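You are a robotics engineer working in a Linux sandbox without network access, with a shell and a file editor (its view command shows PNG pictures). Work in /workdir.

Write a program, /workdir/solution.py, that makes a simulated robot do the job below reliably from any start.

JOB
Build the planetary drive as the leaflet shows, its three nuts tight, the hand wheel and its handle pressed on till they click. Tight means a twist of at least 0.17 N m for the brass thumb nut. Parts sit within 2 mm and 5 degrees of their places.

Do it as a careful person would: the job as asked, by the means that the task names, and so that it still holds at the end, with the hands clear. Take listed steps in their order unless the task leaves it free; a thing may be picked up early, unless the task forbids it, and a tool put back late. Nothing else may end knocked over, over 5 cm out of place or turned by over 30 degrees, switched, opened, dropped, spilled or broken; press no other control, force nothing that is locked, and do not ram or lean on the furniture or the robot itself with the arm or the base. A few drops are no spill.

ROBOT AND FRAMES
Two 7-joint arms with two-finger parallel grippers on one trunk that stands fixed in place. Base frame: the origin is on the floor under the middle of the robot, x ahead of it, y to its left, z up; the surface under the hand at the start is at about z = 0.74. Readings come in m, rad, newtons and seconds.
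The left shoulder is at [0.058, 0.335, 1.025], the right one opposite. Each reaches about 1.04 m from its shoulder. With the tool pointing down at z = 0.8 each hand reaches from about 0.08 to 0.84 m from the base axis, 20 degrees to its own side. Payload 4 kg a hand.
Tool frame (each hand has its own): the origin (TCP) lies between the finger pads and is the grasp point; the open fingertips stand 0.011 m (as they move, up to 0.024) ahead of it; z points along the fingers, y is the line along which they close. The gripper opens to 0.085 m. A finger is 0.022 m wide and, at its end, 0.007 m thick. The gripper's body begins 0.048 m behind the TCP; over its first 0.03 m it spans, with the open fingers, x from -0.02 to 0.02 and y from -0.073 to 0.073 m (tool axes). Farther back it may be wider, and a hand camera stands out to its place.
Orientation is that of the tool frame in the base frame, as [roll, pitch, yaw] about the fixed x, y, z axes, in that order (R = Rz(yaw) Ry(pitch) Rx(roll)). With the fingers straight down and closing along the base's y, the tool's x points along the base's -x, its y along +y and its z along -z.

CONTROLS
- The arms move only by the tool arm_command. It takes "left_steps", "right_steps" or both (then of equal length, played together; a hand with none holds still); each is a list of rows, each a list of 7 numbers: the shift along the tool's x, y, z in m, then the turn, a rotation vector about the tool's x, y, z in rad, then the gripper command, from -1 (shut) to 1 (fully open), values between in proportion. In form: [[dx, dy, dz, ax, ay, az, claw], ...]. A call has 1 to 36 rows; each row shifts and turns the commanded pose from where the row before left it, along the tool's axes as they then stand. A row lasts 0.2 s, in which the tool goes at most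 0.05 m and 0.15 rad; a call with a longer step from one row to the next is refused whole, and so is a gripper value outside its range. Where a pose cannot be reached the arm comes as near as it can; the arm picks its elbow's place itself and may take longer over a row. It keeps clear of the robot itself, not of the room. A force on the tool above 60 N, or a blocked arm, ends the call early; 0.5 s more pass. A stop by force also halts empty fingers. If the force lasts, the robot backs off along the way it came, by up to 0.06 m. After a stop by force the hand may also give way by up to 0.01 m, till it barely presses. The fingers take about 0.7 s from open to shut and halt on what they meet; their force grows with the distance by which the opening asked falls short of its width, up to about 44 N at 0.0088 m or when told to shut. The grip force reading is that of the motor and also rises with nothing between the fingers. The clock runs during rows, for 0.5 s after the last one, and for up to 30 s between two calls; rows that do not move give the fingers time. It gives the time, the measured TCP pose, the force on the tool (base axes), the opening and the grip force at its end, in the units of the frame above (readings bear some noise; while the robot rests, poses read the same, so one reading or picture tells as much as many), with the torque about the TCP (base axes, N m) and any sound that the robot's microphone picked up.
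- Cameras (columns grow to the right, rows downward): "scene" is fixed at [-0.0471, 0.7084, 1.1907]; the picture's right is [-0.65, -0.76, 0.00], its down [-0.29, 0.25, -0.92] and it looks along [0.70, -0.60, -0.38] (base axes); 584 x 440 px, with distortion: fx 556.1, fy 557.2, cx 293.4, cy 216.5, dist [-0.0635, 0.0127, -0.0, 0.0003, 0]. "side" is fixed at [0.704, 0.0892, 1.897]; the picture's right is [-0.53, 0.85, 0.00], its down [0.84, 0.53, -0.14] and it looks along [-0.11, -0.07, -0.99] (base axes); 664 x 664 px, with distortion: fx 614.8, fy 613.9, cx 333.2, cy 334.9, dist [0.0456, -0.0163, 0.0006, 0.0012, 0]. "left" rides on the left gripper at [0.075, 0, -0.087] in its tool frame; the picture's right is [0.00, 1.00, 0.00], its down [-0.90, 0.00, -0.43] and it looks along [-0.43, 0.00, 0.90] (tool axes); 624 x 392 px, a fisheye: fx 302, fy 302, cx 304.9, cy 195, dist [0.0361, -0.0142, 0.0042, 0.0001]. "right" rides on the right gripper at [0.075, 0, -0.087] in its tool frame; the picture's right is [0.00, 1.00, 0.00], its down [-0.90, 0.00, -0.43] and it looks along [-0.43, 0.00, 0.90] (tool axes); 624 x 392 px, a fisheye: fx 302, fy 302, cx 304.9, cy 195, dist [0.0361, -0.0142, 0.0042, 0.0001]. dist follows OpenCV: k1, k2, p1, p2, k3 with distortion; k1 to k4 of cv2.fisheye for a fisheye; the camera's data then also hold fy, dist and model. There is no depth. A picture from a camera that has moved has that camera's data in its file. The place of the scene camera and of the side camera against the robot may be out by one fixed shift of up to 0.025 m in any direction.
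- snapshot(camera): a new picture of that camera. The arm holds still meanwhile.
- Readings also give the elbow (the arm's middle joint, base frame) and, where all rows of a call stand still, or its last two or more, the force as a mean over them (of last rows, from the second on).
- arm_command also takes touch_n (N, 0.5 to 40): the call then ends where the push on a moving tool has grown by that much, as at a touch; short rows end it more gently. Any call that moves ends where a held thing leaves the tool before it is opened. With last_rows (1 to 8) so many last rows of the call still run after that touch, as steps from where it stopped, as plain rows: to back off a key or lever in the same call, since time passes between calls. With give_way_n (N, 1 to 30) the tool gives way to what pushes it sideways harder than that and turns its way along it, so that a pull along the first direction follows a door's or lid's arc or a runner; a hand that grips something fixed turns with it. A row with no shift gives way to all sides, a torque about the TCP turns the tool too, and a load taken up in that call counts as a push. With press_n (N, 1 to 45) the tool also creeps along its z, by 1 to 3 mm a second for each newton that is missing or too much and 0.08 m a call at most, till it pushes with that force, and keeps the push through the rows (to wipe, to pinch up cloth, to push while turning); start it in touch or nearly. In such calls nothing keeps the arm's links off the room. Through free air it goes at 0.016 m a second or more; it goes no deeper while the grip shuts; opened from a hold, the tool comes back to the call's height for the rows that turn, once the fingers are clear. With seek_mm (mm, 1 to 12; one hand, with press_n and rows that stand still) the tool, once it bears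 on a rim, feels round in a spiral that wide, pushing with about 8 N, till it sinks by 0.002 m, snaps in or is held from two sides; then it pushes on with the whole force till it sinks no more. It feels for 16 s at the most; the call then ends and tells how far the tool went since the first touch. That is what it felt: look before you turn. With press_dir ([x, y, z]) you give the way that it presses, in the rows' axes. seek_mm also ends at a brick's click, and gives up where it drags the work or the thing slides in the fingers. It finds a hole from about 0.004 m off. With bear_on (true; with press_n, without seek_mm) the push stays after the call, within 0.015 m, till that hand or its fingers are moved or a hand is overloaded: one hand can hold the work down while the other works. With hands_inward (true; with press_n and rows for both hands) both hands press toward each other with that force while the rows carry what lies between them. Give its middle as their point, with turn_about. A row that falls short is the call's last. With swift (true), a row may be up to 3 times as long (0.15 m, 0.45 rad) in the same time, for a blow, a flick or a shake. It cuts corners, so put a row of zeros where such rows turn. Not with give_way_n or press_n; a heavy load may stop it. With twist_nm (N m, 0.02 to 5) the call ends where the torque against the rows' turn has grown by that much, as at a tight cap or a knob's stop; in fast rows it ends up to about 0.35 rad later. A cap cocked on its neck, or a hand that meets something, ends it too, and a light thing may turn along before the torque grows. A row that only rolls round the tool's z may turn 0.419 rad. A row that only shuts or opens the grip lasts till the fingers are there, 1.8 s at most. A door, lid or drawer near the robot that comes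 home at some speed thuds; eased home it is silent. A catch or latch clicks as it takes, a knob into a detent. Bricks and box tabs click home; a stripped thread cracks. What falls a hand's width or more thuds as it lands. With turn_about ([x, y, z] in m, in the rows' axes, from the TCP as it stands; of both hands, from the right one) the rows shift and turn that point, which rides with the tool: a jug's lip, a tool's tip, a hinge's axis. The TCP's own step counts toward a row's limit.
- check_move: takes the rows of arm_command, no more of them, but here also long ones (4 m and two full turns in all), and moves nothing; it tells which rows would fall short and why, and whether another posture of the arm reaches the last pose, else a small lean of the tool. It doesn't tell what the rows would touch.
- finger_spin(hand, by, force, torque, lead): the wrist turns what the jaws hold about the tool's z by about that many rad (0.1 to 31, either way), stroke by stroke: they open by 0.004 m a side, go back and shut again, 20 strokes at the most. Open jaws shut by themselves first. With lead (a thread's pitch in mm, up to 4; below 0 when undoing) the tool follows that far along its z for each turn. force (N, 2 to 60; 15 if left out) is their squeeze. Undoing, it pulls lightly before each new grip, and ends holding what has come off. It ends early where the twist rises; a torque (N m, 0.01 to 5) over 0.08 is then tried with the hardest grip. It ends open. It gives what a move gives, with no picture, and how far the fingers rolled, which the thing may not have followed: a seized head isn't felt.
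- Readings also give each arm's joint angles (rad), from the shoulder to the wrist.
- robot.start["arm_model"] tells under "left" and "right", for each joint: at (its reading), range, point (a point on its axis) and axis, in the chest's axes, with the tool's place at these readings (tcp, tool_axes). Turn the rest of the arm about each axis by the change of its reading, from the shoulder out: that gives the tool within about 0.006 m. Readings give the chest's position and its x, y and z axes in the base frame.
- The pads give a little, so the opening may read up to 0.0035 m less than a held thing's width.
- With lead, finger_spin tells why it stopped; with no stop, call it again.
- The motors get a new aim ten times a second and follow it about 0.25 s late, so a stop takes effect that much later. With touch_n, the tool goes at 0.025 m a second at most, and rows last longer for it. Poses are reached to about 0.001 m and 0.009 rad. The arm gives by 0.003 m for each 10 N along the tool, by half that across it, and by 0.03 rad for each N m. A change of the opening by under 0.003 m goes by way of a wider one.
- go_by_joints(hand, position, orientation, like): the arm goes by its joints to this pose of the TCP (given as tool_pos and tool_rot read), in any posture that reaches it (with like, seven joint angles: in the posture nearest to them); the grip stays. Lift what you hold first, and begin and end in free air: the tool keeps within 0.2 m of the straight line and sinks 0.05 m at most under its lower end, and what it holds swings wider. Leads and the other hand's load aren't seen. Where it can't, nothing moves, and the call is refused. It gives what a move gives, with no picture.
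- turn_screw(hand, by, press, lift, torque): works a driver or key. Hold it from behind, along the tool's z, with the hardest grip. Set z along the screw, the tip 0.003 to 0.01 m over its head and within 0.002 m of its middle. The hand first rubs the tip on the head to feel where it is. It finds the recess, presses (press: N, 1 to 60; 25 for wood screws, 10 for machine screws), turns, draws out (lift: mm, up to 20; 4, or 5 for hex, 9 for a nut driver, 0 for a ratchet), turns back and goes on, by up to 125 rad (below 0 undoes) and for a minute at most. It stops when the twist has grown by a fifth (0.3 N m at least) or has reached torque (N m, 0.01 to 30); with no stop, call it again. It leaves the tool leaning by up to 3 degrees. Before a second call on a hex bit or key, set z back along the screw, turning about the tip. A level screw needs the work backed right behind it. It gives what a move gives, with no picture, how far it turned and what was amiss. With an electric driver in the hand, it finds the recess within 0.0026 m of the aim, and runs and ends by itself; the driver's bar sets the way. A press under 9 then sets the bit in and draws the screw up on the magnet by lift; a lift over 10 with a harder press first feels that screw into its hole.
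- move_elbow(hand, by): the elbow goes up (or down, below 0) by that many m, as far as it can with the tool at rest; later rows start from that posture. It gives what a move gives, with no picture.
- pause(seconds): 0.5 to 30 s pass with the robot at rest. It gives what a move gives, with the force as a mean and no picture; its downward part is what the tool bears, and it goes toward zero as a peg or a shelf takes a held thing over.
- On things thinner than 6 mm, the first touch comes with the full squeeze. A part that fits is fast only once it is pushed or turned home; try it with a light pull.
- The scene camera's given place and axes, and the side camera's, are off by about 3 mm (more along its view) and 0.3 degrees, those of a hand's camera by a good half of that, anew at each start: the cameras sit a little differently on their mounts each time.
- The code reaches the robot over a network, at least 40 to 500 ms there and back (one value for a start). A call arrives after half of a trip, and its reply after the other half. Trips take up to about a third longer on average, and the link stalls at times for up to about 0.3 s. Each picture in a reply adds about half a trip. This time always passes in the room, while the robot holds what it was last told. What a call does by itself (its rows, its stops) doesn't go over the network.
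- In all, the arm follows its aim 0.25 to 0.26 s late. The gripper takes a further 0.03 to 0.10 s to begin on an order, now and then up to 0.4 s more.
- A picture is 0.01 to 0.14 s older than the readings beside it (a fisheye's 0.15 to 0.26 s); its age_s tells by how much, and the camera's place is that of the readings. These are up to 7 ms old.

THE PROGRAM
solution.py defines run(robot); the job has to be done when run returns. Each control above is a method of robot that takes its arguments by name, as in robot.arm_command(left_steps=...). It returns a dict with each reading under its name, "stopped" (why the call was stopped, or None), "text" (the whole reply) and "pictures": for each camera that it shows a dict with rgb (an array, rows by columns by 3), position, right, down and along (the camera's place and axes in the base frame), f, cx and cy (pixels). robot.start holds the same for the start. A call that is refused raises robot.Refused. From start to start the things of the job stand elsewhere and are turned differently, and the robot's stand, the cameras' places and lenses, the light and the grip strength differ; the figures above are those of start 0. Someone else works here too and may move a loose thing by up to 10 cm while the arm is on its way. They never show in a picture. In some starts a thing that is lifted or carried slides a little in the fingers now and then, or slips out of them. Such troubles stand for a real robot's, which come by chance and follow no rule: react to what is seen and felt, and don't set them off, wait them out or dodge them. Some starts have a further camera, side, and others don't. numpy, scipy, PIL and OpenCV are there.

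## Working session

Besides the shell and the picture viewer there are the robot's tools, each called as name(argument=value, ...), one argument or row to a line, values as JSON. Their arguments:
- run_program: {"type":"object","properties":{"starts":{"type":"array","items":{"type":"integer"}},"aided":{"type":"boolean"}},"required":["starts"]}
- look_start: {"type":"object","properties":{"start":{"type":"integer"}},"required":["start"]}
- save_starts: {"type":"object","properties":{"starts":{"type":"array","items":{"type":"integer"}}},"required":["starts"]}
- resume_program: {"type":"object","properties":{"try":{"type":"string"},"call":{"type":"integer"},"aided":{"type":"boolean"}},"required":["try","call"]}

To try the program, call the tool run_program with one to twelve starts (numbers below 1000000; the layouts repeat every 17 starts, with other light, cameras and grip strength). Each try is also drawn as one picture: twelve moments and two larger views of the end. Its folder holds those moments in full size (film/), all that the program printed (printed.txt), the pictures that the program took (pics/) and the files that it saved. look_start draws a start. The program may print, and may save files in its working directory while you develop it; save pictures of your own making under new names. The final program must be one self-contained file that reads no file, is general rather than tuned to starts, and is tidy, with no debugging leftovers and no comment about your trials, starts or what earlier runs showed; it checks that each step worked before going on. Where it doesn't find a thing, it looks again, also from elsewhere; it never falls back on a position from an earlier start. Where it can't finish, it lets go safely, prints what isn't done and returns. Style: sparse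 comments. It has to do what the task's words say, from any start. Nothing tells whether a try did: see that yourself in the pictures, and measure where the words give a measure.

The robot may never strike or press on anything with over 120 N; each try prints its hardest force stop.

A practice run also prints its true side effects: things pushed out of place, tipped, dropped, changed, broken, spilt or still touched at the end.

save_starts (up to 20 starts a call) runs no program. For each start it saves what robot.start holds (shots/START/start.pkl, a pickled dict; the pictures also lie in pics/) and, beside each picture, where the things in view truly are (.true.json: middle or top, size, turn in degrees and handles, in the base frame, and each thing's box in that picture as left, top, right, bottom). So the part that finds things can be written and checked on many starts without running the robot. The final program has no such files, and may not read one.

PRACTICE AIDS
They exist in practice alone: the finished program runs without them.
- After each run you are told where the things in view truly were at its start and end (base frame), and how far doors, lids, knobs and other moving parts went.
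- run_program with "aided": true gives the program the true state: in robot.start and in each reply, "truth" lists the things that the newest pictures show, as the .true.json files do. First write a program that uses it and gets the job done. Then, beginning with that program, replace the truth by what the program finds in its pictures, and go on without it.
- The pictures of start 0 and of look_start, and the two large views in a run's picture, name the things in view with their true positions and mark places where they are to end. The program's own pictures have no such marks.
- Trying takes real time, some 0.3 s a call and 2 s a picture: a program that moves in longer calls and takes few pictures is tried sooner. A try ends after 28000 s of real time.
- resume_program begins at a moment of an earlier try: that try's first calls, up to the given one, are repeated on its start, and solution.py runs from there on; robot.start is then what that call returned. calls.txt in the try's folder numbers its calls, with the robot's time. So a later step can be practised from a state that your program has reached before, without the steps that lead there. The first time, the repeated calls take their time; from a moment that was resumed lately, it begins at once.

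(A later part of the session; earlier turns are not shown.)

```bash
cd /workdir && cat src/a_core.py src/b_shapes.py src/c_parts.py src/d_vision.py
```

```text
"""Builds the planetary drive shown on the leaflet. Lengths are in mm, angles in rad."""
import cv2
import numpy as np
from scipy.ndimage import grey_closing
from scipy.spatial import cKDTree
from scipy.spatial.transform import Rotation

UP = np.array([0.0, 0.0, 1.0])
DOWN = np.diag([-1.0, 1.0, -1.0])
THIRD = 2 * np.pi / 3
TOOTH = 2 * np.pi / 12


def rot(vector):
    return cv2.Rodrigues(np.array(vector, float))[0]


def rot_z(angle):
    return rot([0.0, 0.0, angle])


def rotvec(matrix):
    return Rotation.from_matrix(matrix).as_rotvec()


def frame(position, axes=None):
    T = np.eye(4)
    T[:3, 3] = position
    if axes is not None:
        T[:3, :3] = axes
    return T


def upright(x, y, z, yaw=0.0):
    return frame([x, y, z], rot_z(yaw))


def shifted(T, by):
    return frame(T[:3, 3] + by, T[:3, :3])


def nudged(T, d):
    return frame(T[:3, 3] + d[:3], rot(d[3:6]) @ T[:3, :3])


def inverse(T):
    return frame(-T[:3, :3].T @ T[:3, 3], T[:3, :3].T)


def apply(T, points):
    return np.asarray(points, float) @ T[:3, :3].T + T[:3, 3]


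def yaw_of(T):
    return np.arctan2(T[1, 0] - T[0, 1], T[0, 0] + T[1, 1])


def tilt_of(T):
    return np.arccos(np.clip(T[2, 2], -1, 1))


def wrap(angle, period=2 * np.pi):
    return (angle + period / 2) % period - period / 2


def polar(radius, angle):
    return np.array([radius * np.cos(angle), radius * np.sin(angle), 0.0 * angle]).T


def apart(a, b):
    return float(np.hypot(a[0] - b[0], a[1] - b[1]))


def fingertip(opening):
    """How far the fingertips stand ahead of the TCP."""
    return float(np.interp(opening, [0, 9, 20, 30, 40, 60, 85], [23.8, 24.2, 24.2, 23.6, 22.5, 18.8, 11.0]))


def finger_boxes(opening):
    """The fingers, their links and the palm as boxes (low corner, high corner) in the tool frame."""
    w, tip = opening / 2, fingertip(opening)
    half = np.array([[[-11, w, tip - 38], [11, w + 7.5, tip]],
                     [[-7.5, w + 7, tip - 40], [7.5, w + 14, tip - 4]],
                     [[-19.5, w, -80], [19.5, w + 16, tip - 33]],
                     [[-14, w + 16, -80], [14, w + 37, tip - 37]],
                     [[-14, w, -100], [14, min(w + 50, 78), tip - 55]],
                     [[-14, w, -100], [14, min(w + 62, 78), tip - 70]],
                     [[-19.5, 0.6 * w, -80], [19.5, w, tip - 45]],
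                     [[-20, 0, -100], [20, 45, -47]]])
    return np.vstack([half, np.sort(half * [1, -1, 1], axis=1)])


# ---------------------------------------------------------------- shapes of the parts

def circle(radius, at=(0.0, 0.0)):
    return polar(radius, np.linspace(0, 2 * np.pi, 48, endpoint=False))[:, :2] + np.asarray(at)[:2]


def toothed(count, flank):
    """Outline with a tooth on the x axis; flank lists (radius, half width) from the tooth's foot to its middle."""
    half = [(r, np.arcsin(w / r)) for r, w in flank]
    tooth = [(r, -a) for r, a in half] + half[::-1]
    return np.array([polar(r, a + 2 * np.pi * k / count)[:2] for k in range(count) for r, a in tooth])


def bar(start, end, half_width, angle):
    corners = np.array([[start, -half_width], [end, -half_width], [end, half_width], [start, half_width]])
    return corners @ rot_z(angle)[:2, :2].T


def resample(outline, spacing):
    closed = np.vstack([outline, outline[:1]])
    run = np.r_[0, np.cumsum(np.linalg.norm(np.diff(closed, axis=0), axis=1))]
    at = np.linspace(0, run[-1], max(12, int(run[-1] / spacing)), endpoint=False) + 0.3

    def along(s):
        return np.stack([np.interp(s % run[-1], run, closed[:, i]) for i in (0, 1)], 1)

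    tangent = along(at + 0.2) - along(at - 0.2)
    return along(at), tangent / np.linalg.norm(tangent, axis=1)[:, None]


class Shape:
    """A part as upright prisms (outline, bottom, top), less the prisms in `holes`."""
    CELL = 0.25

    def __init__(self, solids, holes=(), lines=(), spacing=1.0):
        self.radius = max(np.linalg.norm(o, axis=1).max() for o, _, _ in solids)
        self.levels = np.unique([z for _, a, b in [*solids, *holes] for z in (a, b)]).astype(float)
        self.height = max(b for _, _, b in solids)
        self.half = int(self.radius / self.CELL) + 3
        self.layers = np.zeros((len(self.levels) + 1, 2 * self.half + 1, 2 * self.half + 1), np.uint8)
        for value, prisms in ((1, solids), (0, holes)):
            for outline, bottom, top in prisms:
                corners = np.round((outline / self.CELL + self.half) * 16).astype(np.int32)
                for i in range(*np.searchsorted(self.levels, [bottom, top]) + 1):
                    cv2.fillPoly(self.layers[i], [corners], value, shift=4)
        self.walls, rims = [], []
        for sign, prisms in ((1, solids), (-1, holes)):
            for outline, bottom, top in prisms:
                xy, tangent = resample(outline, spacing)
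                tangent = np.c_[tangent, np.zeros(len(xy))]
                out = sign * np.cross(tangent, UP)
                if sign > 0:
                    self.walls.append((outline, bottom, top))
                for z in (bottom, top):
                    p = np.c_[xy, np.full(len(xy), z)]
                    sides = [a * out + b * UP for a in (-0.4, 0.4) for b in (-0.3, 0.3)]
                    filled = np.array([self.holds(p + s) for s in sides])
                    free = sum(s * ~f[:, None] for s, f in zip(sides, filled))
                    rims.append(np.c_[p, tangent, free][filled.sum(0) == 1])
        for outline, z in lines:
            xy, tangent = resample(outline, spacing)
            n = len(xy)
            rims.append(np.c_[xy, np.full(n, z), tangent, np.zeros((n, 3)), np.full(n, 0.3)])
        self.rims = np.vstack(rims)
        line = np.arange(-self.radius, self.radius, min(2.5, self.radius / 8))
        xy = np.stack(np.meshgrid(line, line), -1).reshape(-1, 2)
        top = np.max([z * self.holds(np.c_[xy, np.full(len(xy), z - 0.1)]) for z in self.levels], axis=0)
        self.tops = np.c_[xy, top][top > 0]
        sides = [(resample(outline, 2.0)[0], z) for outline, bottom, top in solids for z in np.arange(top, bottom, -8)]
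        self.hull = np.vstack([self.tops] + [np.c_[xy, np.full(len(xy), z)] for xy, z in sides])

    def holds(self, p):
        ij = np.clip(np.rint(p[..., :2] / self.CELL).astype(int) + self.half, 0, 2 * self.half)
        return self.layers[np.searchsorted(self.levels, p[..., 2]), ij[..., 1], ij[..., 0]] > 0

    def hides(self, points, eye):
        rays = eye - points
        rays /= np.linalg.norm(rays, axis=1)[:, None]
        reach = min(np.hypot(2 * self.radius, self.height), np.linalg.norm(eye - points.mean(0)))
        steps = np.r_[np.arange(0.5, 12, 0.7), np.arange(12, reach, 2.0)]
        return self.holds(points[:, None] + rays[:, None] * steps[:, None]).any(1)

    def edges(self, eye):
        """Edge points seen from `eye` (in the part's frame) and their directions."""
        found = [self.rims]
        for outline, bottom, top in self.walls:
            side = np.roll(outline, -1, 0) - outline
            to_eye = eye[:2] - outline
            front = side[:, 1] * to_eye[:, 0] - side[:, 0] * to_eye[:, 1] > 0
            before = np.roll(side, 1, 0)
            convex = before[:, 0] * side[:, 1] - before[:, 1] * side[:, 0] > 0
            z = np.arange(bottom + 1.2, top - 1.0, 1.2)
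            for i in np.flatnonzero((front != np.roll(front, 1)) & convex):
                out = np.array([-to_eye[i, 1], to_eye[i, 0], 0.0]) / np.linalg.norm(to_eye[i])
                out *= 0.45 * np.sign(out[:2] @ (before[i] + side[i])[::-1].dot(np.diag([1, -1])))
                found.append(np.c_[np.tile(outline[i], (len(z), 1)), z, np.tile(np.r_[UP, out], (len(z), 1))])
        found = np.vstack(found)
        lifted = found[:, :3] + found[:, 6:]
        seen = ~self.holds(lifted) & ~self.hides(lifted, eye)
        return found[seen, :3], found[seen, 3:6]


STUD_CIRCLE, PIN_CIRCLE, WHEEL_PIN = 62.0, 30.0, 17.4
SPOKES = (0.0, THIRD, 2 * THIRD)
GEAR = toothed(12, [(12.0, 1.9), (14.0, 1.7), (15.6, 0.9), (17.0, 0.3)])


def carrier(plate):
    solids = [(circle(13), plate - 4.8, plate), (circle(4.7), plate, plate + 13.5)]
    for a in SPOKES:
        at = polar(PIN_CIRCLE, a)
        solids += [(bar(0, PIN_CIRCLE, 8, a), plate - 4.8, plate), (circle(8, at), plate - 4.8, plate),
                   (circle(3.9, at), plate, plate + 16.5)]
    return solids


def make_shapes():
    studs = [polar(STUD_CIRCLE, a) for a in SPOKES]
    ring_gaps = toothed(36, [(43.3, 3.25), (47.7, 2.9)]) @ rot_z(np.pi / 36)[:2, :2].T
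    return {
        'base': Shape([(circle(73.9), 0, 7.8), (circle(7), 7.8, 9), (circle(4.5), 9, 16.3)]
                      + [(circle(8.85, s), 7.8, 30.4) for s in studs] + [(circle(2.8, s), 30.4, 94) for s in studs],
                      lines=[(circle(4, -s), 7.8) for s in studs], spacing=1.5),
        'bearing': Shape([(circle(12.9), 0, 7.8)], [(circle(5.2), 0, 7.8)], [(circle(10.9), 7.8), (circle(6.9), 7.8)]),
        'pulley carrier': Shape([(circle(19.7), 0, 14)] + carrier(18.8)),
        'ring': Shape([(circle(55), 0, 10)] + [(circle(8.9, s), 0, 24.6) for s in studs],
                      [(ring_gaps, 0, 10)] + [(circle(3.35, s), 0, 24.6) for s in studs], spacing=1.3),
        'planet': Shape([(GEAR, 0.4, 10), (circle(7.75), 10, 18)], [(circle(4.25), 0.4, 18)]),
        'sun carrier': Shape([(GEAR, 0.4, 10), (circle(10), 10, 20.2)] + carrier(25)),
        'sun': Shape([(GEAR, 0.4, 10), (circle(9.8), 10, 24.3), (circle(4.8), 24.3, 41.2), (circle(3.9), 41.2, 49.6)]),
        'bridge': Shape([(circle(18.75), 0, 6.9)] + [(bar(0, STUD_CIRCLE, 6.85, a), 0, 6.9) for a in SPOKES]
                        + [(bar(20.4, 43.3, 4.7, a), 6.9, 12.7) for a in SPOKES]
                        + [(circle(9.85, s), 0, 6.9) for s in studs],
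                        [(circle(13.7), 2.5, 6.9), (circle(6.7), 0, 2.5)] + [(circle(3.7, s), 0, 6.9) for s in studs],
                        spacing=1.3),
        'nut': Shape([(circle(8), 0, 5), (circle(11.5), 5, 14.7)], [(circle(3.55), 0, 14.7)]),
        'wheel': Shape([(toothed(18, [(24.7, 3.5), (25.4, 2.3), (26.75, 1.2)]), 0, 11.7),
                        (circle(3.8, (WHEEL_PIN, 0)), 11.7, 26.5)], [(circle(4.05), 0, 11.7)]),
        'handle': Shape([(circle(7.9), 0, 18), (circle(9.3), 18, 23.8)]),
    }


class Sheet:
    """The A3 leaflet; its frame lies in the middle of its foot, x up the page."""

    def __init__(self):
        self.rim, self.along = (np.c_[a, np.zeros(len(a))] for a in resample(bar(0, 297, 210, 0), 4))
        self.hull = np.mgrid[0:300:6, -210:211:6, 0:1].reshape(3, -1).T

    def edges(self, eye):
        return self.rim, self.along


# ---------------------------------------------------------------- pictures

class View:
    """One hand-camera picture. `tool` is the TCP's frame, `mount` the camera's frame in it."""

    def __init__(self, picture, tool, mount, opening):
        self.rgb = np.ascontiguousarray(picture['rgb'])
        self.focal = np.array([picture['f'], picture.get('fy', picture['f'])], float)
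        self.centre = np.array([picture['cx'], picture['cy']], float)
        self.dist = np.array(picture['dist'], float)
        self.tool, self.mount, self.opening = tool, mount, opening
        self.size = np.array(self.rgb.shape[1::-1])
        self.smooth = cv2.GaussianBlur(self.rgb.astype(np.float32), (0, 0), 0.6)
        self.field = self.tint = None

    @property
    def camera(self):
        return self.tool @ self.mount

    def pixels(self, q):
        r = np.hypot(q[..., 0], q[..., 1]) + 1e-9
        angle = np.arctan2(r, q[..., 2])
        k, a2 = self.dist, angle * angle
        scale = angle * (1 + a2 * (k[0] + a2 * (k[1] + a2 * (k[2] + a2 * k[3])))) / r
        return q[..., :2] * scale[..., None] * self.focal + self.centre

    def project(self, points):
        return self.pixels(apply(inverse(self.camera), points))

    def sample(self, image, uv):
        uv = uv.astype(np.float32)
        return cv2.remap(image, uv[..., 0], uv[..., 1], cv2.INTER_LINEAR, borderMode=cv2.BORDER_REPLICATE)

    def sees(self, points):
        """Which points lie inside the picture and are not behind the gripper."""
        uv = self.project(points)
        seen = ((uv > 3) & (uv < self.size - 4)).all(-1)
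        seen &= np.linalg.norm((uv - self.centre) / self.focal, axis=-1) < 1.04
        eye = self.mount[:3, 3]
        ray = apply(inverse(self.tool), points) - eye
        ray[np.abs(ray) < 1e-6] = 1e-6
        for low, high in finger_boxes(self.opening):
            a, b = (low - 1 - eye) / ray, (high + 1 - eye) / ray
            enter, leave = np.minimum(a, b).max(-1), np.maximum(a, b).min(-1)
            seen &= (enter > leave) | (enter > 1)
        return seen


def visible_edges(shape, T, view, others=()):
    """Edge points of `shape` at T that the view shows, past the (shape, pose) pairs in `others`."""
    eye = view.camera[:3, 3]
    points, directions = shape.edges(apply(inverse(T), eye))
    world = apply(T, points)
    keep = view.sees(world) & (np.linalg.norm(
        view.project(apply(T, points + directions)) - view.project(world), axis=1)
        > 0.3 * view.focal[0] / np.linalg.norm(world - eye, axis=1))
    for other, pose in others:
        if keep.any():
            back = inverse(pose)
            keep[keep] = ~other.hides(apply(back, world[keep] + 0.3 * UP), apply(back, eye))
    return points[keep], directions[keep]


def image_normals(view, to_camera, points, directions):
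    uv = view.pixels(apply(to_camera, points))
    along = view.pixels(apply(to_camera, points + 0.1 * directions)) - uv
    along /= np.linalg.norm(along, axis=1)[:, None] + 1e-12
    return uv, along[:, ::-1] * [1, -1]


def nearest_edges(view, uv, normal, reach):
    """For each point, the offset along its normal to the likeliest edge, and a weight for it."""
    steps = np.arange(-np.ceil(reach) - 1.5, np.ceil(reach) + 1.6, 0.5)
    profile = view.sample(view.smooth, uv[:, None] + normal[:, None] * steps[:, None])
    slope = np.linalg.norm(profile[:, 2:] - profile[:, :-2], axis=2)
    before, here, after = slope[:, :-2], slope[:, 1:-1], slope[:, 2:]
    at = steps[2:-2]
    peak = (here >= before) & (here > after)
    best = np.argmax(peak * np.sqrt(here) * np.exp(-0.5 * (at / (0.6 * reach)) ** 2), axis=1)
    pick = np.arange(len(uv)), best
    offset = at[best] + 0.25 * (before[pick] - after[pick]) / np.minimum(before[pick] - 2 * here[pick] + after[pick], -1e-3)
    strength = here[pick] ** 2
    return offset, peak[pick] * strength / (strength + 8.0 ** 2)


def align(shape, views, place, spread, reaches=(4, 2.5, 1.5), others=()):
    """Edge fit. place(x, view) gives the part's pose and the camera's; spread is how free each of x is."""
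    spread = np.asarray(spread, float)
    x, free = np.zeros(len(spread)), np.flatnonzero(spread)
    score, count = 0.0, 0

    def to_camera(x, view):
        part, camera = place(x, view)
        return inverse(camera) @ part

    for reach in reaches:
        edges = [(v, *visible_edges(shape, v.camera @ to_camera(x, v), v, others)) for v in views]
        edges = [e for e in edges if len(e[1]) > 5]
        if not edges:
            return x, 0.0, 0
        for _ in range(3):
            J, error, weight = [], [], []
            for view, points, directions in edges:
                uv, normal = image_normals(view, to_camera(x, view), points, directions)
                offset, trust = nearest_edges(view, uv, normal, reach)
                columns = []
                for i in free:
                    step = np.zeros(len(x))
                    step[i] = 1e-3 * spread[i]
                    columns.append(((view.pixels(apply(to_camera(x + step, view), points)) - uv) * normal).sum(1) * 1e3)
                J.append(np.array(columns).T)
                error.append(offset)
                weight.append(trust)
            J, error, weight = np.vstack(J), np.concatenate(error), np.concatenate(weight)
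            step, prior = np.zeros(len(free)), x[free] / spread[free]
            for _ in range(4):
                w = weight / (1 + ((error - J @ step) / (0.35 * reach)) ** 2)
                step = np.linalg.solve((J.T * w) @ J + np.eye(len(free)), (J.T * w) @ error - prior)
            x[free] += step * spread[free]
        score, count = float(np.mean(weight * np.exp(-((error - J @ step) / 0.8) ** 2))), len(error)
    return x, score, count


def fit_pose(shape, views, T, spread, reaches=(4, 2.5, 1.5), others=()):
    """Refines T; spread is per shift along and turn about the base axes. Gives the pose and a score, 0 to 1."""
    x, score, _ = align(shape, views, lambda x, view: (nudged(T, x), view.camera), spread, reaches, others)
    return nudged(T, x), score


def edge_field(view):
    """Per pixel, the doubled angle of the edge's normal as a vector of length 0 (flat) to 1."""
    if view.field is None:
        gx, gy = (cv2.Sobel(view.smooth, cv2.CV_32F, *d) / 8 for d in ((1, 0), (0, 1)))
        xx, yy, xy = (gx * gx).sum(2), (gy * gy).sum(2), (gx * gy).sum(2)
        total = xx + yy
        floor = 25 + 0.5 * cv2.GaussianBlur(total, (0, 0), 2.0)
        view.field = cv2.GaussianBlur(np.dstack([xx - yy, 2 * xy]) / (total + floor)[..., None], (0, 0), 0.7)
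    return view.field


def search(shape, views, T, radius, turns=(0.0,), others=(), axes=np.eye(3)[:2]):
    """Tries T at each of `turns` about its own axis, shifted along two axes. Gives the best pose and its support."""
    step = 1.4 * min(np.linalg.norm(v.camera[:3, 3] - T[:3, 3]) / v.focal[0] for v in views)
    line = np.arange(-np.ceil(radius / step), np.ceil(radius / step) + 1) * step
    shifts = np.stack(np.meshgrid(line, line), -1).reshape(-1, 2)
    shifts = shifts[np.linalg.norm(shifts, axis=1) <= radius + step / 2]
    best = (T, -1.0)
    for turn in turns:
        pose = T @ upright(0, 0, 0, turn)
        total, count = np.zeros(len(shifts)), 0
        for view in views:
            points, directions = visible_edges(shape, pose, view, others)
            every = len(points) // 300 + 1
            points, directions = points[::every], directions[::every]
            if len(points) < 5:
                continue
            uv, normal = image_normals(view, inverse(view.camera) @ pose, points, directions)
            moves = np.array([view.project(apply(pose, points) + a) - uv for a in axes])
            field = view.sample(edge_field(view), uv + np.tensordot(shifts, moves, 1))
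            total += field[..., 0] @ (normal[:, 0] ** 2 - normal[:, 1] ** 2) + field[..., 1] @ (2 * normal.prod(1))
            count += len(points)
        i = np.argmax(total)
        if count and total[i] / count > best[1]:
            best = shifted(pose, shifts[i] @ axes), total[i] / count
    return best
```

```bash
cd /workdir && cat src/e_find.py src/f_arm.py
```

```text
# ---------------------------------------------------------------- finding parts

TABLE = 740.0
SHAPES = make_shapes()
HUES = {'ring': (184, 14), 'planet': (22, 9), 'sun carrier': (45, 8), 'sun': (2, 9), 'bridge': (222, 14),
        'nut': (40, 9), 'handle': (125, 25)}
# Turn after which a part looks the same again; 0 for round ones.
PERIOD = {'base': THIRD, 'bearing': 0, 'pulley carrier': THIRD, 'ring': THIRD, 'planet': TOOTH, 'sun carrier': THIRD,
          'sun': TOOTH, 'bridge': THIRD, 'nut': 0, 'wheel': 2 * np.pi, 'handle': 0}
FLAT = (4, 4, 0, 0, 0, 0.15)


def ramp(value, start, end):
    return np.clip((value - start) / (end - start), 0, 1)


def tint(view):
    """Hue, saturation and brightness of each pixel, with the grey of the table taken as white."""
    if view.tint is None:
        rgb = view.smooth[:250, 60:-60].reshape(-1, 3)[::7] + 1
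        grey = rgb[(np.ptp(rgb, axis=1) < 0.3 * rgb.max(1)) & (rgb.max(1) > 0.8 * np.median(rgb.max(1)))]
        white = np.percentile(grey if len(grey) else rgb, 60, axis=0).astype(np.float32)
        view.tint = cv2.cvtColor(view.smooth / white, cv2.COLOR_RGB2HSV)
    return view.tint


def likeness(kind, view):
    """Per pixel, how much it looks like that kind of part."""
    hue, saturation, value = np.moveaxis(tint(view), 2, 0)
    if kind in HUES:
        middle, width = HUES[kind]
        return np.exp(-(wrap(hue - middle, 360) / width) ** 4) * ramp(saturation, *(0.1, 0.3) if kind == 'nut' else (0.2, 0.4))
    busy = ramp(cv2.GaussianBlur(np.abs(value - cv2.GaussianBlur(value, (0, 0), 3.0)), (0, 0), 1.5), 0.015, 0.07)
    if kind == 'clutter':
        return busy
    plain = cv2.erode(ramp(saturation, 0.35, 0.25), np.ones((5, 5)))
    dark = ramp(value, 0.95, 0.6)
    return plain * {'base': dark, 'wheel': np.maximum(dark, 0.7 * busy), 'grey': 1}.get(kind, busy)


def clarity(view, points):
    """How well a view shows things on the table at these points: best from near and from above."""
    ray = view.camera[:3, 3] - points
    distance = np.linalg.norm(ray, axis=-1)
    return view.sees(points) * (np.maximum(ray[..., 2], 0) / distance) ** 3 * 300 / distance


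def locate(kind, views, T, radius, others=(), any_turn=True):
    """Looks for the upright part within `radius` of T. Gives its pose and a score, 0 to 1."""
    shape, period = SHAPES[kind], PERIOD[kind]
    turns = np.arange(0, period, 5 / shape.radius if period > 1 else 0.13) if period and any_turn else (0.0,)
    if kind == 'wheel' and any_turn:
        T, radius = search(shape, views, T, radius, np.arange(5) * np.pi / 45, others)[0], 1.0
        turns = np.arange(18) * np.pi / 9
    T, support = search(shape, views, T, radius, turns, others)
    if support <= 0:
        return T, 0.0
    return fit_pose(shape, views, T, FLAT if period else FLAT[:2] + (0,) * 4, (3, 1.5), others)


def colour_match(kind, views, T):
    """How well the part's top has its colour, less how far its surroundings have that colour too."""
    shape = SHAPES[kind]
    around = polar(shape.radius + 9, np.arange(0, 6.28, 0.1))
    means = []
    for points in (apply(T, shape.tops), apply(T, around)):
        found = np.concatenate([v.sample(likeness(kind if kind in HUES else 'grey', v), v.project(points)[None])[0][v.sees(points)]
                                for v in views])
        means.append(np.median(found) if len(found) else 0.0)
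    return means[0] - 0.6 * means[1] * (kind in HUES)


def fit_in_hand(shape, view, hold, spread):
    """Refines a part's pose in the tool frame. The spread is along and about the tool's level axes and the part's own."""
    up = hold[:3, 2]
    ahead = np.cross([0, 1, 0], up)
    axes = np.c_[ahead, np.cross(up, ahead), up] / [np.linalg.norm(ahead), np.linalg.norm(ahead), 1]
    pivot = frame([0, 0, 20], axes)

    def moved(x):
        return pivot @ frame(x[:3], rot(x[3:] * [1, 1, 0])) @ inverse(pivot) @ hold @ upright(0, 0, 0, x[5])

    x, score, _ = align(shape, [view], lambda x, v: (v.tool @ moved(x), v.camera), spread)
    return moved(x), x, score


def find_leaflet(views, base):
    sheet = Sheet()
    views = sorted(views, key=lambda v: -clarity(v, base[:3, 3] + [[200, -200, 0], [200, 0, 0], [200, 200, 0]]).sum())[:5]
    guesses = [frame(base[:3, 3] + [x, y, 3], rot([0, -np.pi / 3, 0])) for x in (160, 220, 280) for y in range(-150, 151, 60)]
    guesses = [search(sheet, views, search(sheet, views, T, 45)[0], 12) for T in guesses]
    T, score = fit_pose(sheet, views, max(guesses, key=lambda g: g[1])[0], (5, 5, 2, 0, 0.05, 0.05), (6, 4, 2))
    return T if score > 0.25 else None


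class Chart:
    """The views laid over the table, seen from above."""
    CELL = 2.0

    def __init__(self, views, low, high):
        self.views = views
        xy = np.meshgrid(*(np.arange(a, b, self.CELL) for a, b in zip(low, high)), indexing='ij')
        self.points = np.dstack([*xy, np.full_like(xy[0], TABLE + 10)])
        self.pixels = [v.project(self.points) for v in views]
        coarse = self.points[::3, ::3]
        self.weights = np.array([cv2.resize(cv2.erode(clarity(v, coarse), np.ones((3, 3))), xy[0].shape[::-1])
                                 for v in views]) ** 2
        self.open = np.ones(xy[0].shape, bool)

    def close(self, points, margin):
        taken = np.zeros(self.open.shape, np.uint8)
        cells = np.rint((points[:, :2] - self.points[0, 0, :2]) / self.CELL).astype(int)
        taken[tuple(cells[((cells >= 0) & (cells < taken.shape)).all(1)].T)] = 1
        self.open &= cv2.distanceTransform(1 - taken, cv2.DIST_L2, 3) > margin / self.CELL

    def blend(self, kind):
        seen = sum(w * v.sample(likeness(kind, v), uv) for v, uv, w in zip(self.views, self.pixels, self.weights))
        return seen / (self.weights.sum(0) + 1e-3)

    def border(self):
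        """The y of the yellow line that parts this job from the next, if it shows."""
        yellow = np.percentile(self.blend('sun carrier'), 65, axis=0)
        return self.points[0, np.argmax(yellow), 1] if yellow.max() > 0.3 else None

    def peaks(self, kind):
        """Places that have the part's colour and size, the likeliest first."""
        shape = SHAPES[kind]
        line = np.arange(-(shape.radius // self.CELL) - 8, shape.radius // self.CELL + 9) * self.CELL
        r = np.hypot(*np.meshgrid(line, line))
        counts, ends = np.histogram(np.linalg.norm(shape.tops[:, :2], axis=1), np.arange(0, shape.radius + 4, 4))
        inside = np.interp(r, ends[1:] - 2, counts / (ends[1:] - 2), right=0)
        around = (r > shape.radius + 6) & (r < shape.radius + 14)
        match = cv2.filter2D(self.blend(kind), -1, inside / inside.sum() - 0.7 * around / around.sum())
        tops = (match == cv2.dilate(match, np.ones((11, 11)))) & (match > 0.15) & self.open
        return self.points[tops][np.argsort(-match[tops])]

    def find(self, kind, count, border=None, least=0.3):
        """Poses of up to `count` upright parts of this kind; their places are closed to later searches."""
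        shape, tried, found = SHAPES[kind], [], []
        for place in [p for p in self.peaks(kind) if border is None or p[1] > border - 38][:count + 6]:
            rim = place + polar(0.7 * shape.radius, np.arange(6))
            views = sorted(self.views, key=lambda v: -clarity(v, rim).mean())[:3]
            T, score = locate(kind, views, upright(*place[:2], TABLE), 9 + 0.1 * shape.radius)
            tried.append((score * colour_match(kind, views, T), T))
            if sum(s > 0.5 for s, _ in tried) >= count:
                break
        log(kind, ' '.join(f'{s:.2f}({T[0,3]:.0f},{T[1,3]:.0f})' for s, T in tried))
        for score, T in sorted(tried, key=lambda t: -t[0]):
            if score > least and len(found) < count and all(apart(T[:3, 3], F[:3, 3]) > shape.radius for F in found):
                found.append(T)
                self.close(apply(T, shape.hull), 9)
        return found


def calibrate(views, base):
    """Fits the cameras' mounts (one list of views for each hand) and the base's pose to each other."""
    mounts = [group[0].mount for group in views]
    hand = {id(v): i for i, group in enumerate(views) for v in group}

    def mount(x, i):
        return nudged(mounts[i], x[6 + 6 * i:12 + 6 * i])

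    spread = [5, 5, 0.1, 0, 0, 0.05] + [0.3, 0.3, 0.3, 0.003, 0.003, 0.003] * len(views)
    x, score, _ = align(SHAPES['base'], sum(views, []), lambda x, v: (nudged(base, x), v.tool @ mount(x, hand[id(v)])),
                        spread, (6, 4, 2.5, 1.5))
    return nudged(base, x), [mount(x, i) for i in range(len(views))], score


# ---------------------------------------------------------------- arms

REACH, WRIST = 729.0, 309.5
MOUNT = frame([75.2, 0.0, -87.4], rot([0.0, -0.4446, 0.0]) @ rot_z(np.pi / 2))
# Rear box, camera, its stick, body, wrist camera and wrist, in the tool frame.
BODY = np.array([[[-65, -16, -125], [-20, 16, -81]], [[62, -16, -120], [99, 16, -82]], [[30, -6, -130], [70, 6, -102]],
                 [[-41, -41, -150], [41, 41, -98]], [[25, -48, -180], [80, 48, -138]], [[-48, -48, -360], [48, 48, -140]]])


class Trouble(Exception):
    """A step did not work out; it may be tried again."""


def tool_frame(position, yaw=0.0, pitch=0.0):
    """Fingers down, turned by yaw; a positive pitch swings them away from the camera's side."""
    return frame(position, rot_z(yaw) @ rot([0.0, -pitch, 0.0]) @ DOWN)


def hand_boxes(opening):
    return np.vstack([finger_boxes(opening), BODY])


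def hand_corners(T, opening):
    boxes = hand_boxes(opening)
    return apply(T, np.vstack([np.c_[boxes[:, i, 0], boxes[:, j, 1], boxes[:, 1, 2]] for i in (0, 1) for j in (0, 1)]))


def clearance(T, opening, points):
    """The gap between the hand at T and the nearest of the points, 30 at most."""
    p = apply(inverse(T), points)
    p = p[(np.abs(p[:, :2]) < 130).all(1) & (p[:, 2] < 55)]
    gap = 30.0
    for low, high in hand_boxes(opening):
        near = p[p[:, 2] < high[2] + gap]
        if len(near):
            gap = min(gap, np.sqrt((np.maximum(np.maximum(low - near, near - high), 0) ** 2).sum(1).min()))
    return gap


class Arm:
    def __init__(self, robot, side):
        self.robot, self.side = robot, side
        self.sign = 1 if side == 'left' else -1
        self.shoulder = 1000 * np.add(robot.start['chest position'], robot.start['arm_model'][side]['point'][1])
        self.mount = MOUNT
        self.read(robot.start)
        self.aim, self.asked = self.tool, min(self.opening, 85.0)
        self.held, self.hold = None, None

    def read(self, reply):
        self.reply = reply
        self.tool = frame(1000 * np.array(reply[self.side + '_tool_pos']),
                          Rotation.from_euler('xyz', reply[self.side + '_tool_rot']).as_matrix())
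        self.opening = 1000 * reply[self.side + '_grip_width']
        self.force = np.array(reply[self.side + '_force'])
        self.torque = np.array(reply[self.side + '_ft_torque'])
        return reply

    def bearing(self, position):
        return np.arctan2(position[1] - self.shoulder[1], position[0] - self.shoulder[0])

    def yaw_and_lean(self, T):
        """The yaw is unwrapped to the range that the wrist can turn through."""
        axis = np.array([T[1, 2], -T[0, 2], 0.0])
        lean = axis * np.arccos(np.clip(-T[2, 2], -1, 1)) / (np.linalg.norm(axis) + 1e-12)
        middle = self.bearing(T[:3, 3]) + 2.65 * self.sign
        return middle + wrap(yaw_of(rot(-lean) @ T[:3, :3] @ DOWN) - middle), lean

    def wound(self, T):
        """How far the wrist is turned from the end of its range that points the tool straight ahead."""
        return self.sign * (self.yaw_and_lean(T)[0] - self.bearing(T[:3, 3]))

    def facing(self, place, wound, pitch=0.0):
        return tool_frame(place, self.bearing(place) + self.sign * wound, pitch)

    def stretch(self, T):
        return np.linalg.norm(T[:3, 3] - WRIST * T[:3, 2] - self.shoulder)

    def reaches(self, T):
        if self.stretch(T) > REACH or self.sign * T[1, 3] < -260:
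            return False
        return 0.05 < self.wound(T) < 5.25

    def leaned(self, T):
        """T, leaning toward the shoulder as far as it takes to be in reach."""
        if self.stretch(T) <= REACH + 1:
            return T
        axis = np.cross(T[:3, 2], T[:3, 3] - self.shoulder)
        step = rot(0.004 * axis / np.linalg.norm(axis))
        for _ in range(250):
            if self.stretch(T) <= REACH + 1:
                break
            T = frame(T[:3, 3], step @ T[:3, :3])
        return T

    def between(self, A, B, stride, twist):
        """Poses from A (left out) to B, at most `stride` mm and `twist` rad apart."""
        (yaw_a, lean_a), (yaw_b, lean_b) = self.yaw_and_lean(A), self.yaw_and_lean(B)
        shift, turn = B[:3, 3] - A[:3, 3], abs(yaw_b - yaw_a) + np.linalg.norm(lean_b - lean_a)
        count = int(np.ceil(max(np.linalg.norm(shift) / stride, turn / twist, 0.5)))
        return [frame(A[:3, 3] + s * shift, rot(lean_a + s * (lean_b - lean_a)) @ rot_z(yaw_a + s * (yaw_b - yaw_a)) @ DOWN)
                for s in np.arange(1, count + 1) / count]

    def row(self, step=np.eye(4)):
        return [*map(float, step[:3, 3] / 1000), *map(float, rotvec(step[:3, :3])), self.asked / 42.5 - 1]

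    def rows(self, path, speed, start=None):
        rows, at = [], self.aim if start is None else start
        poses = [T for A, B in zip((at, *path), path) for T in self.between(A, B, 0.05 * speed, 0.0365)]
        for T, following in zip(poses, poses[1:] + [None]):
            step = None if following is None else inverse(at) @ following
            if step is None or np.linalg.norm(step[:3, 3]) > 0.205 * speed or np.linalg.norm(rotvec(step[:3, :3])) > 0.148:
                rows.append(self.row(inverse(at) @ T))
                at = T
        return rows

    def send(self, rows, **options):
        """Plays the rows and keeps track of the commanded pose. False where the call was stopped."""
        for first in range(0, len(rows), 36):
            batch = rows[first:first + 36]
            self.read(self.robot.arm_command(**{self.side + '_steps': batch}, **options))
            for r in batch:
                self.aim = self.aim @ frame(1000 * np.array(r[:3]), rot(r[3:6]))
            stopped = self.reply['stopped'] or 'out of reach' in self.reply['text']
            if stopped or 'press_n' in options:
                self.aim = self.tool
            if stopped:
                return False
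        return True

    def move(self, *path, speed=240.0, opening=None, rest=0, **options):
        if opening is not None:
            self.asked = opening
        return self.send(self.rows(path, speed) + [self.row()] * rest, **options)

    def turn(self, grasp, angle, lead=0.0, **options):
        """Turns clockwise about the axis of a part that is in this grasp, sinking by `lead` for each turn."""
        rolls = np.allclose(grasp[:2, 2:], 0)
        count = int(np.ceil(abs(angle) / (0.41 if rolls else 0.145)))
        step = upright(0, 0, -lead * angle / (2 * np.pi * count), -angle / count)
        return self.send([self.row(inverse(grasp) @ step @ grasp)] * count, **options)

    def trim(self):
        """Touches leave the commanded pose off the aim that is kept here; in free air the reading shows by how much."""
        off = self.tool[:3, 3] - self.aim[:3, 3]
        self.aim = shifted(self.aim, off - np.clip(off / 2, -0.6, 0.6))

    def heard(self, *sounds):
        return any(line.startswith('heard') and s in line for line in self.reply['text'].splitlines() for s in sounds)

    def grip(self, opening):
        self.asked = opening
        self.send([self.row()])

    def settle(self, T, tolerance, tries=5, points=((0, 0, 24),), height=2.5):
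        """Corrects the aim till the points (tool frame) are at their places at T. Gives the miss that is left."""
        for left in range(tries, -1, -1):
            miss = np.linalg.norm((apply(T, points) - apply(self.tool, points)) * [1, 1, tolerance / height], axis=1).max()
            if miss < tolerance or miss > 8 or not left:
                return miss
            self.move(T @ inverse(self.tool) @ self.aim)

    def view(self, reply):
        return View(reply['pictures'][self.side], self.tool, self.mount, self.opening)

    def look(self):
        return self.view(self.robot.snapshot(camera=self.side))
```

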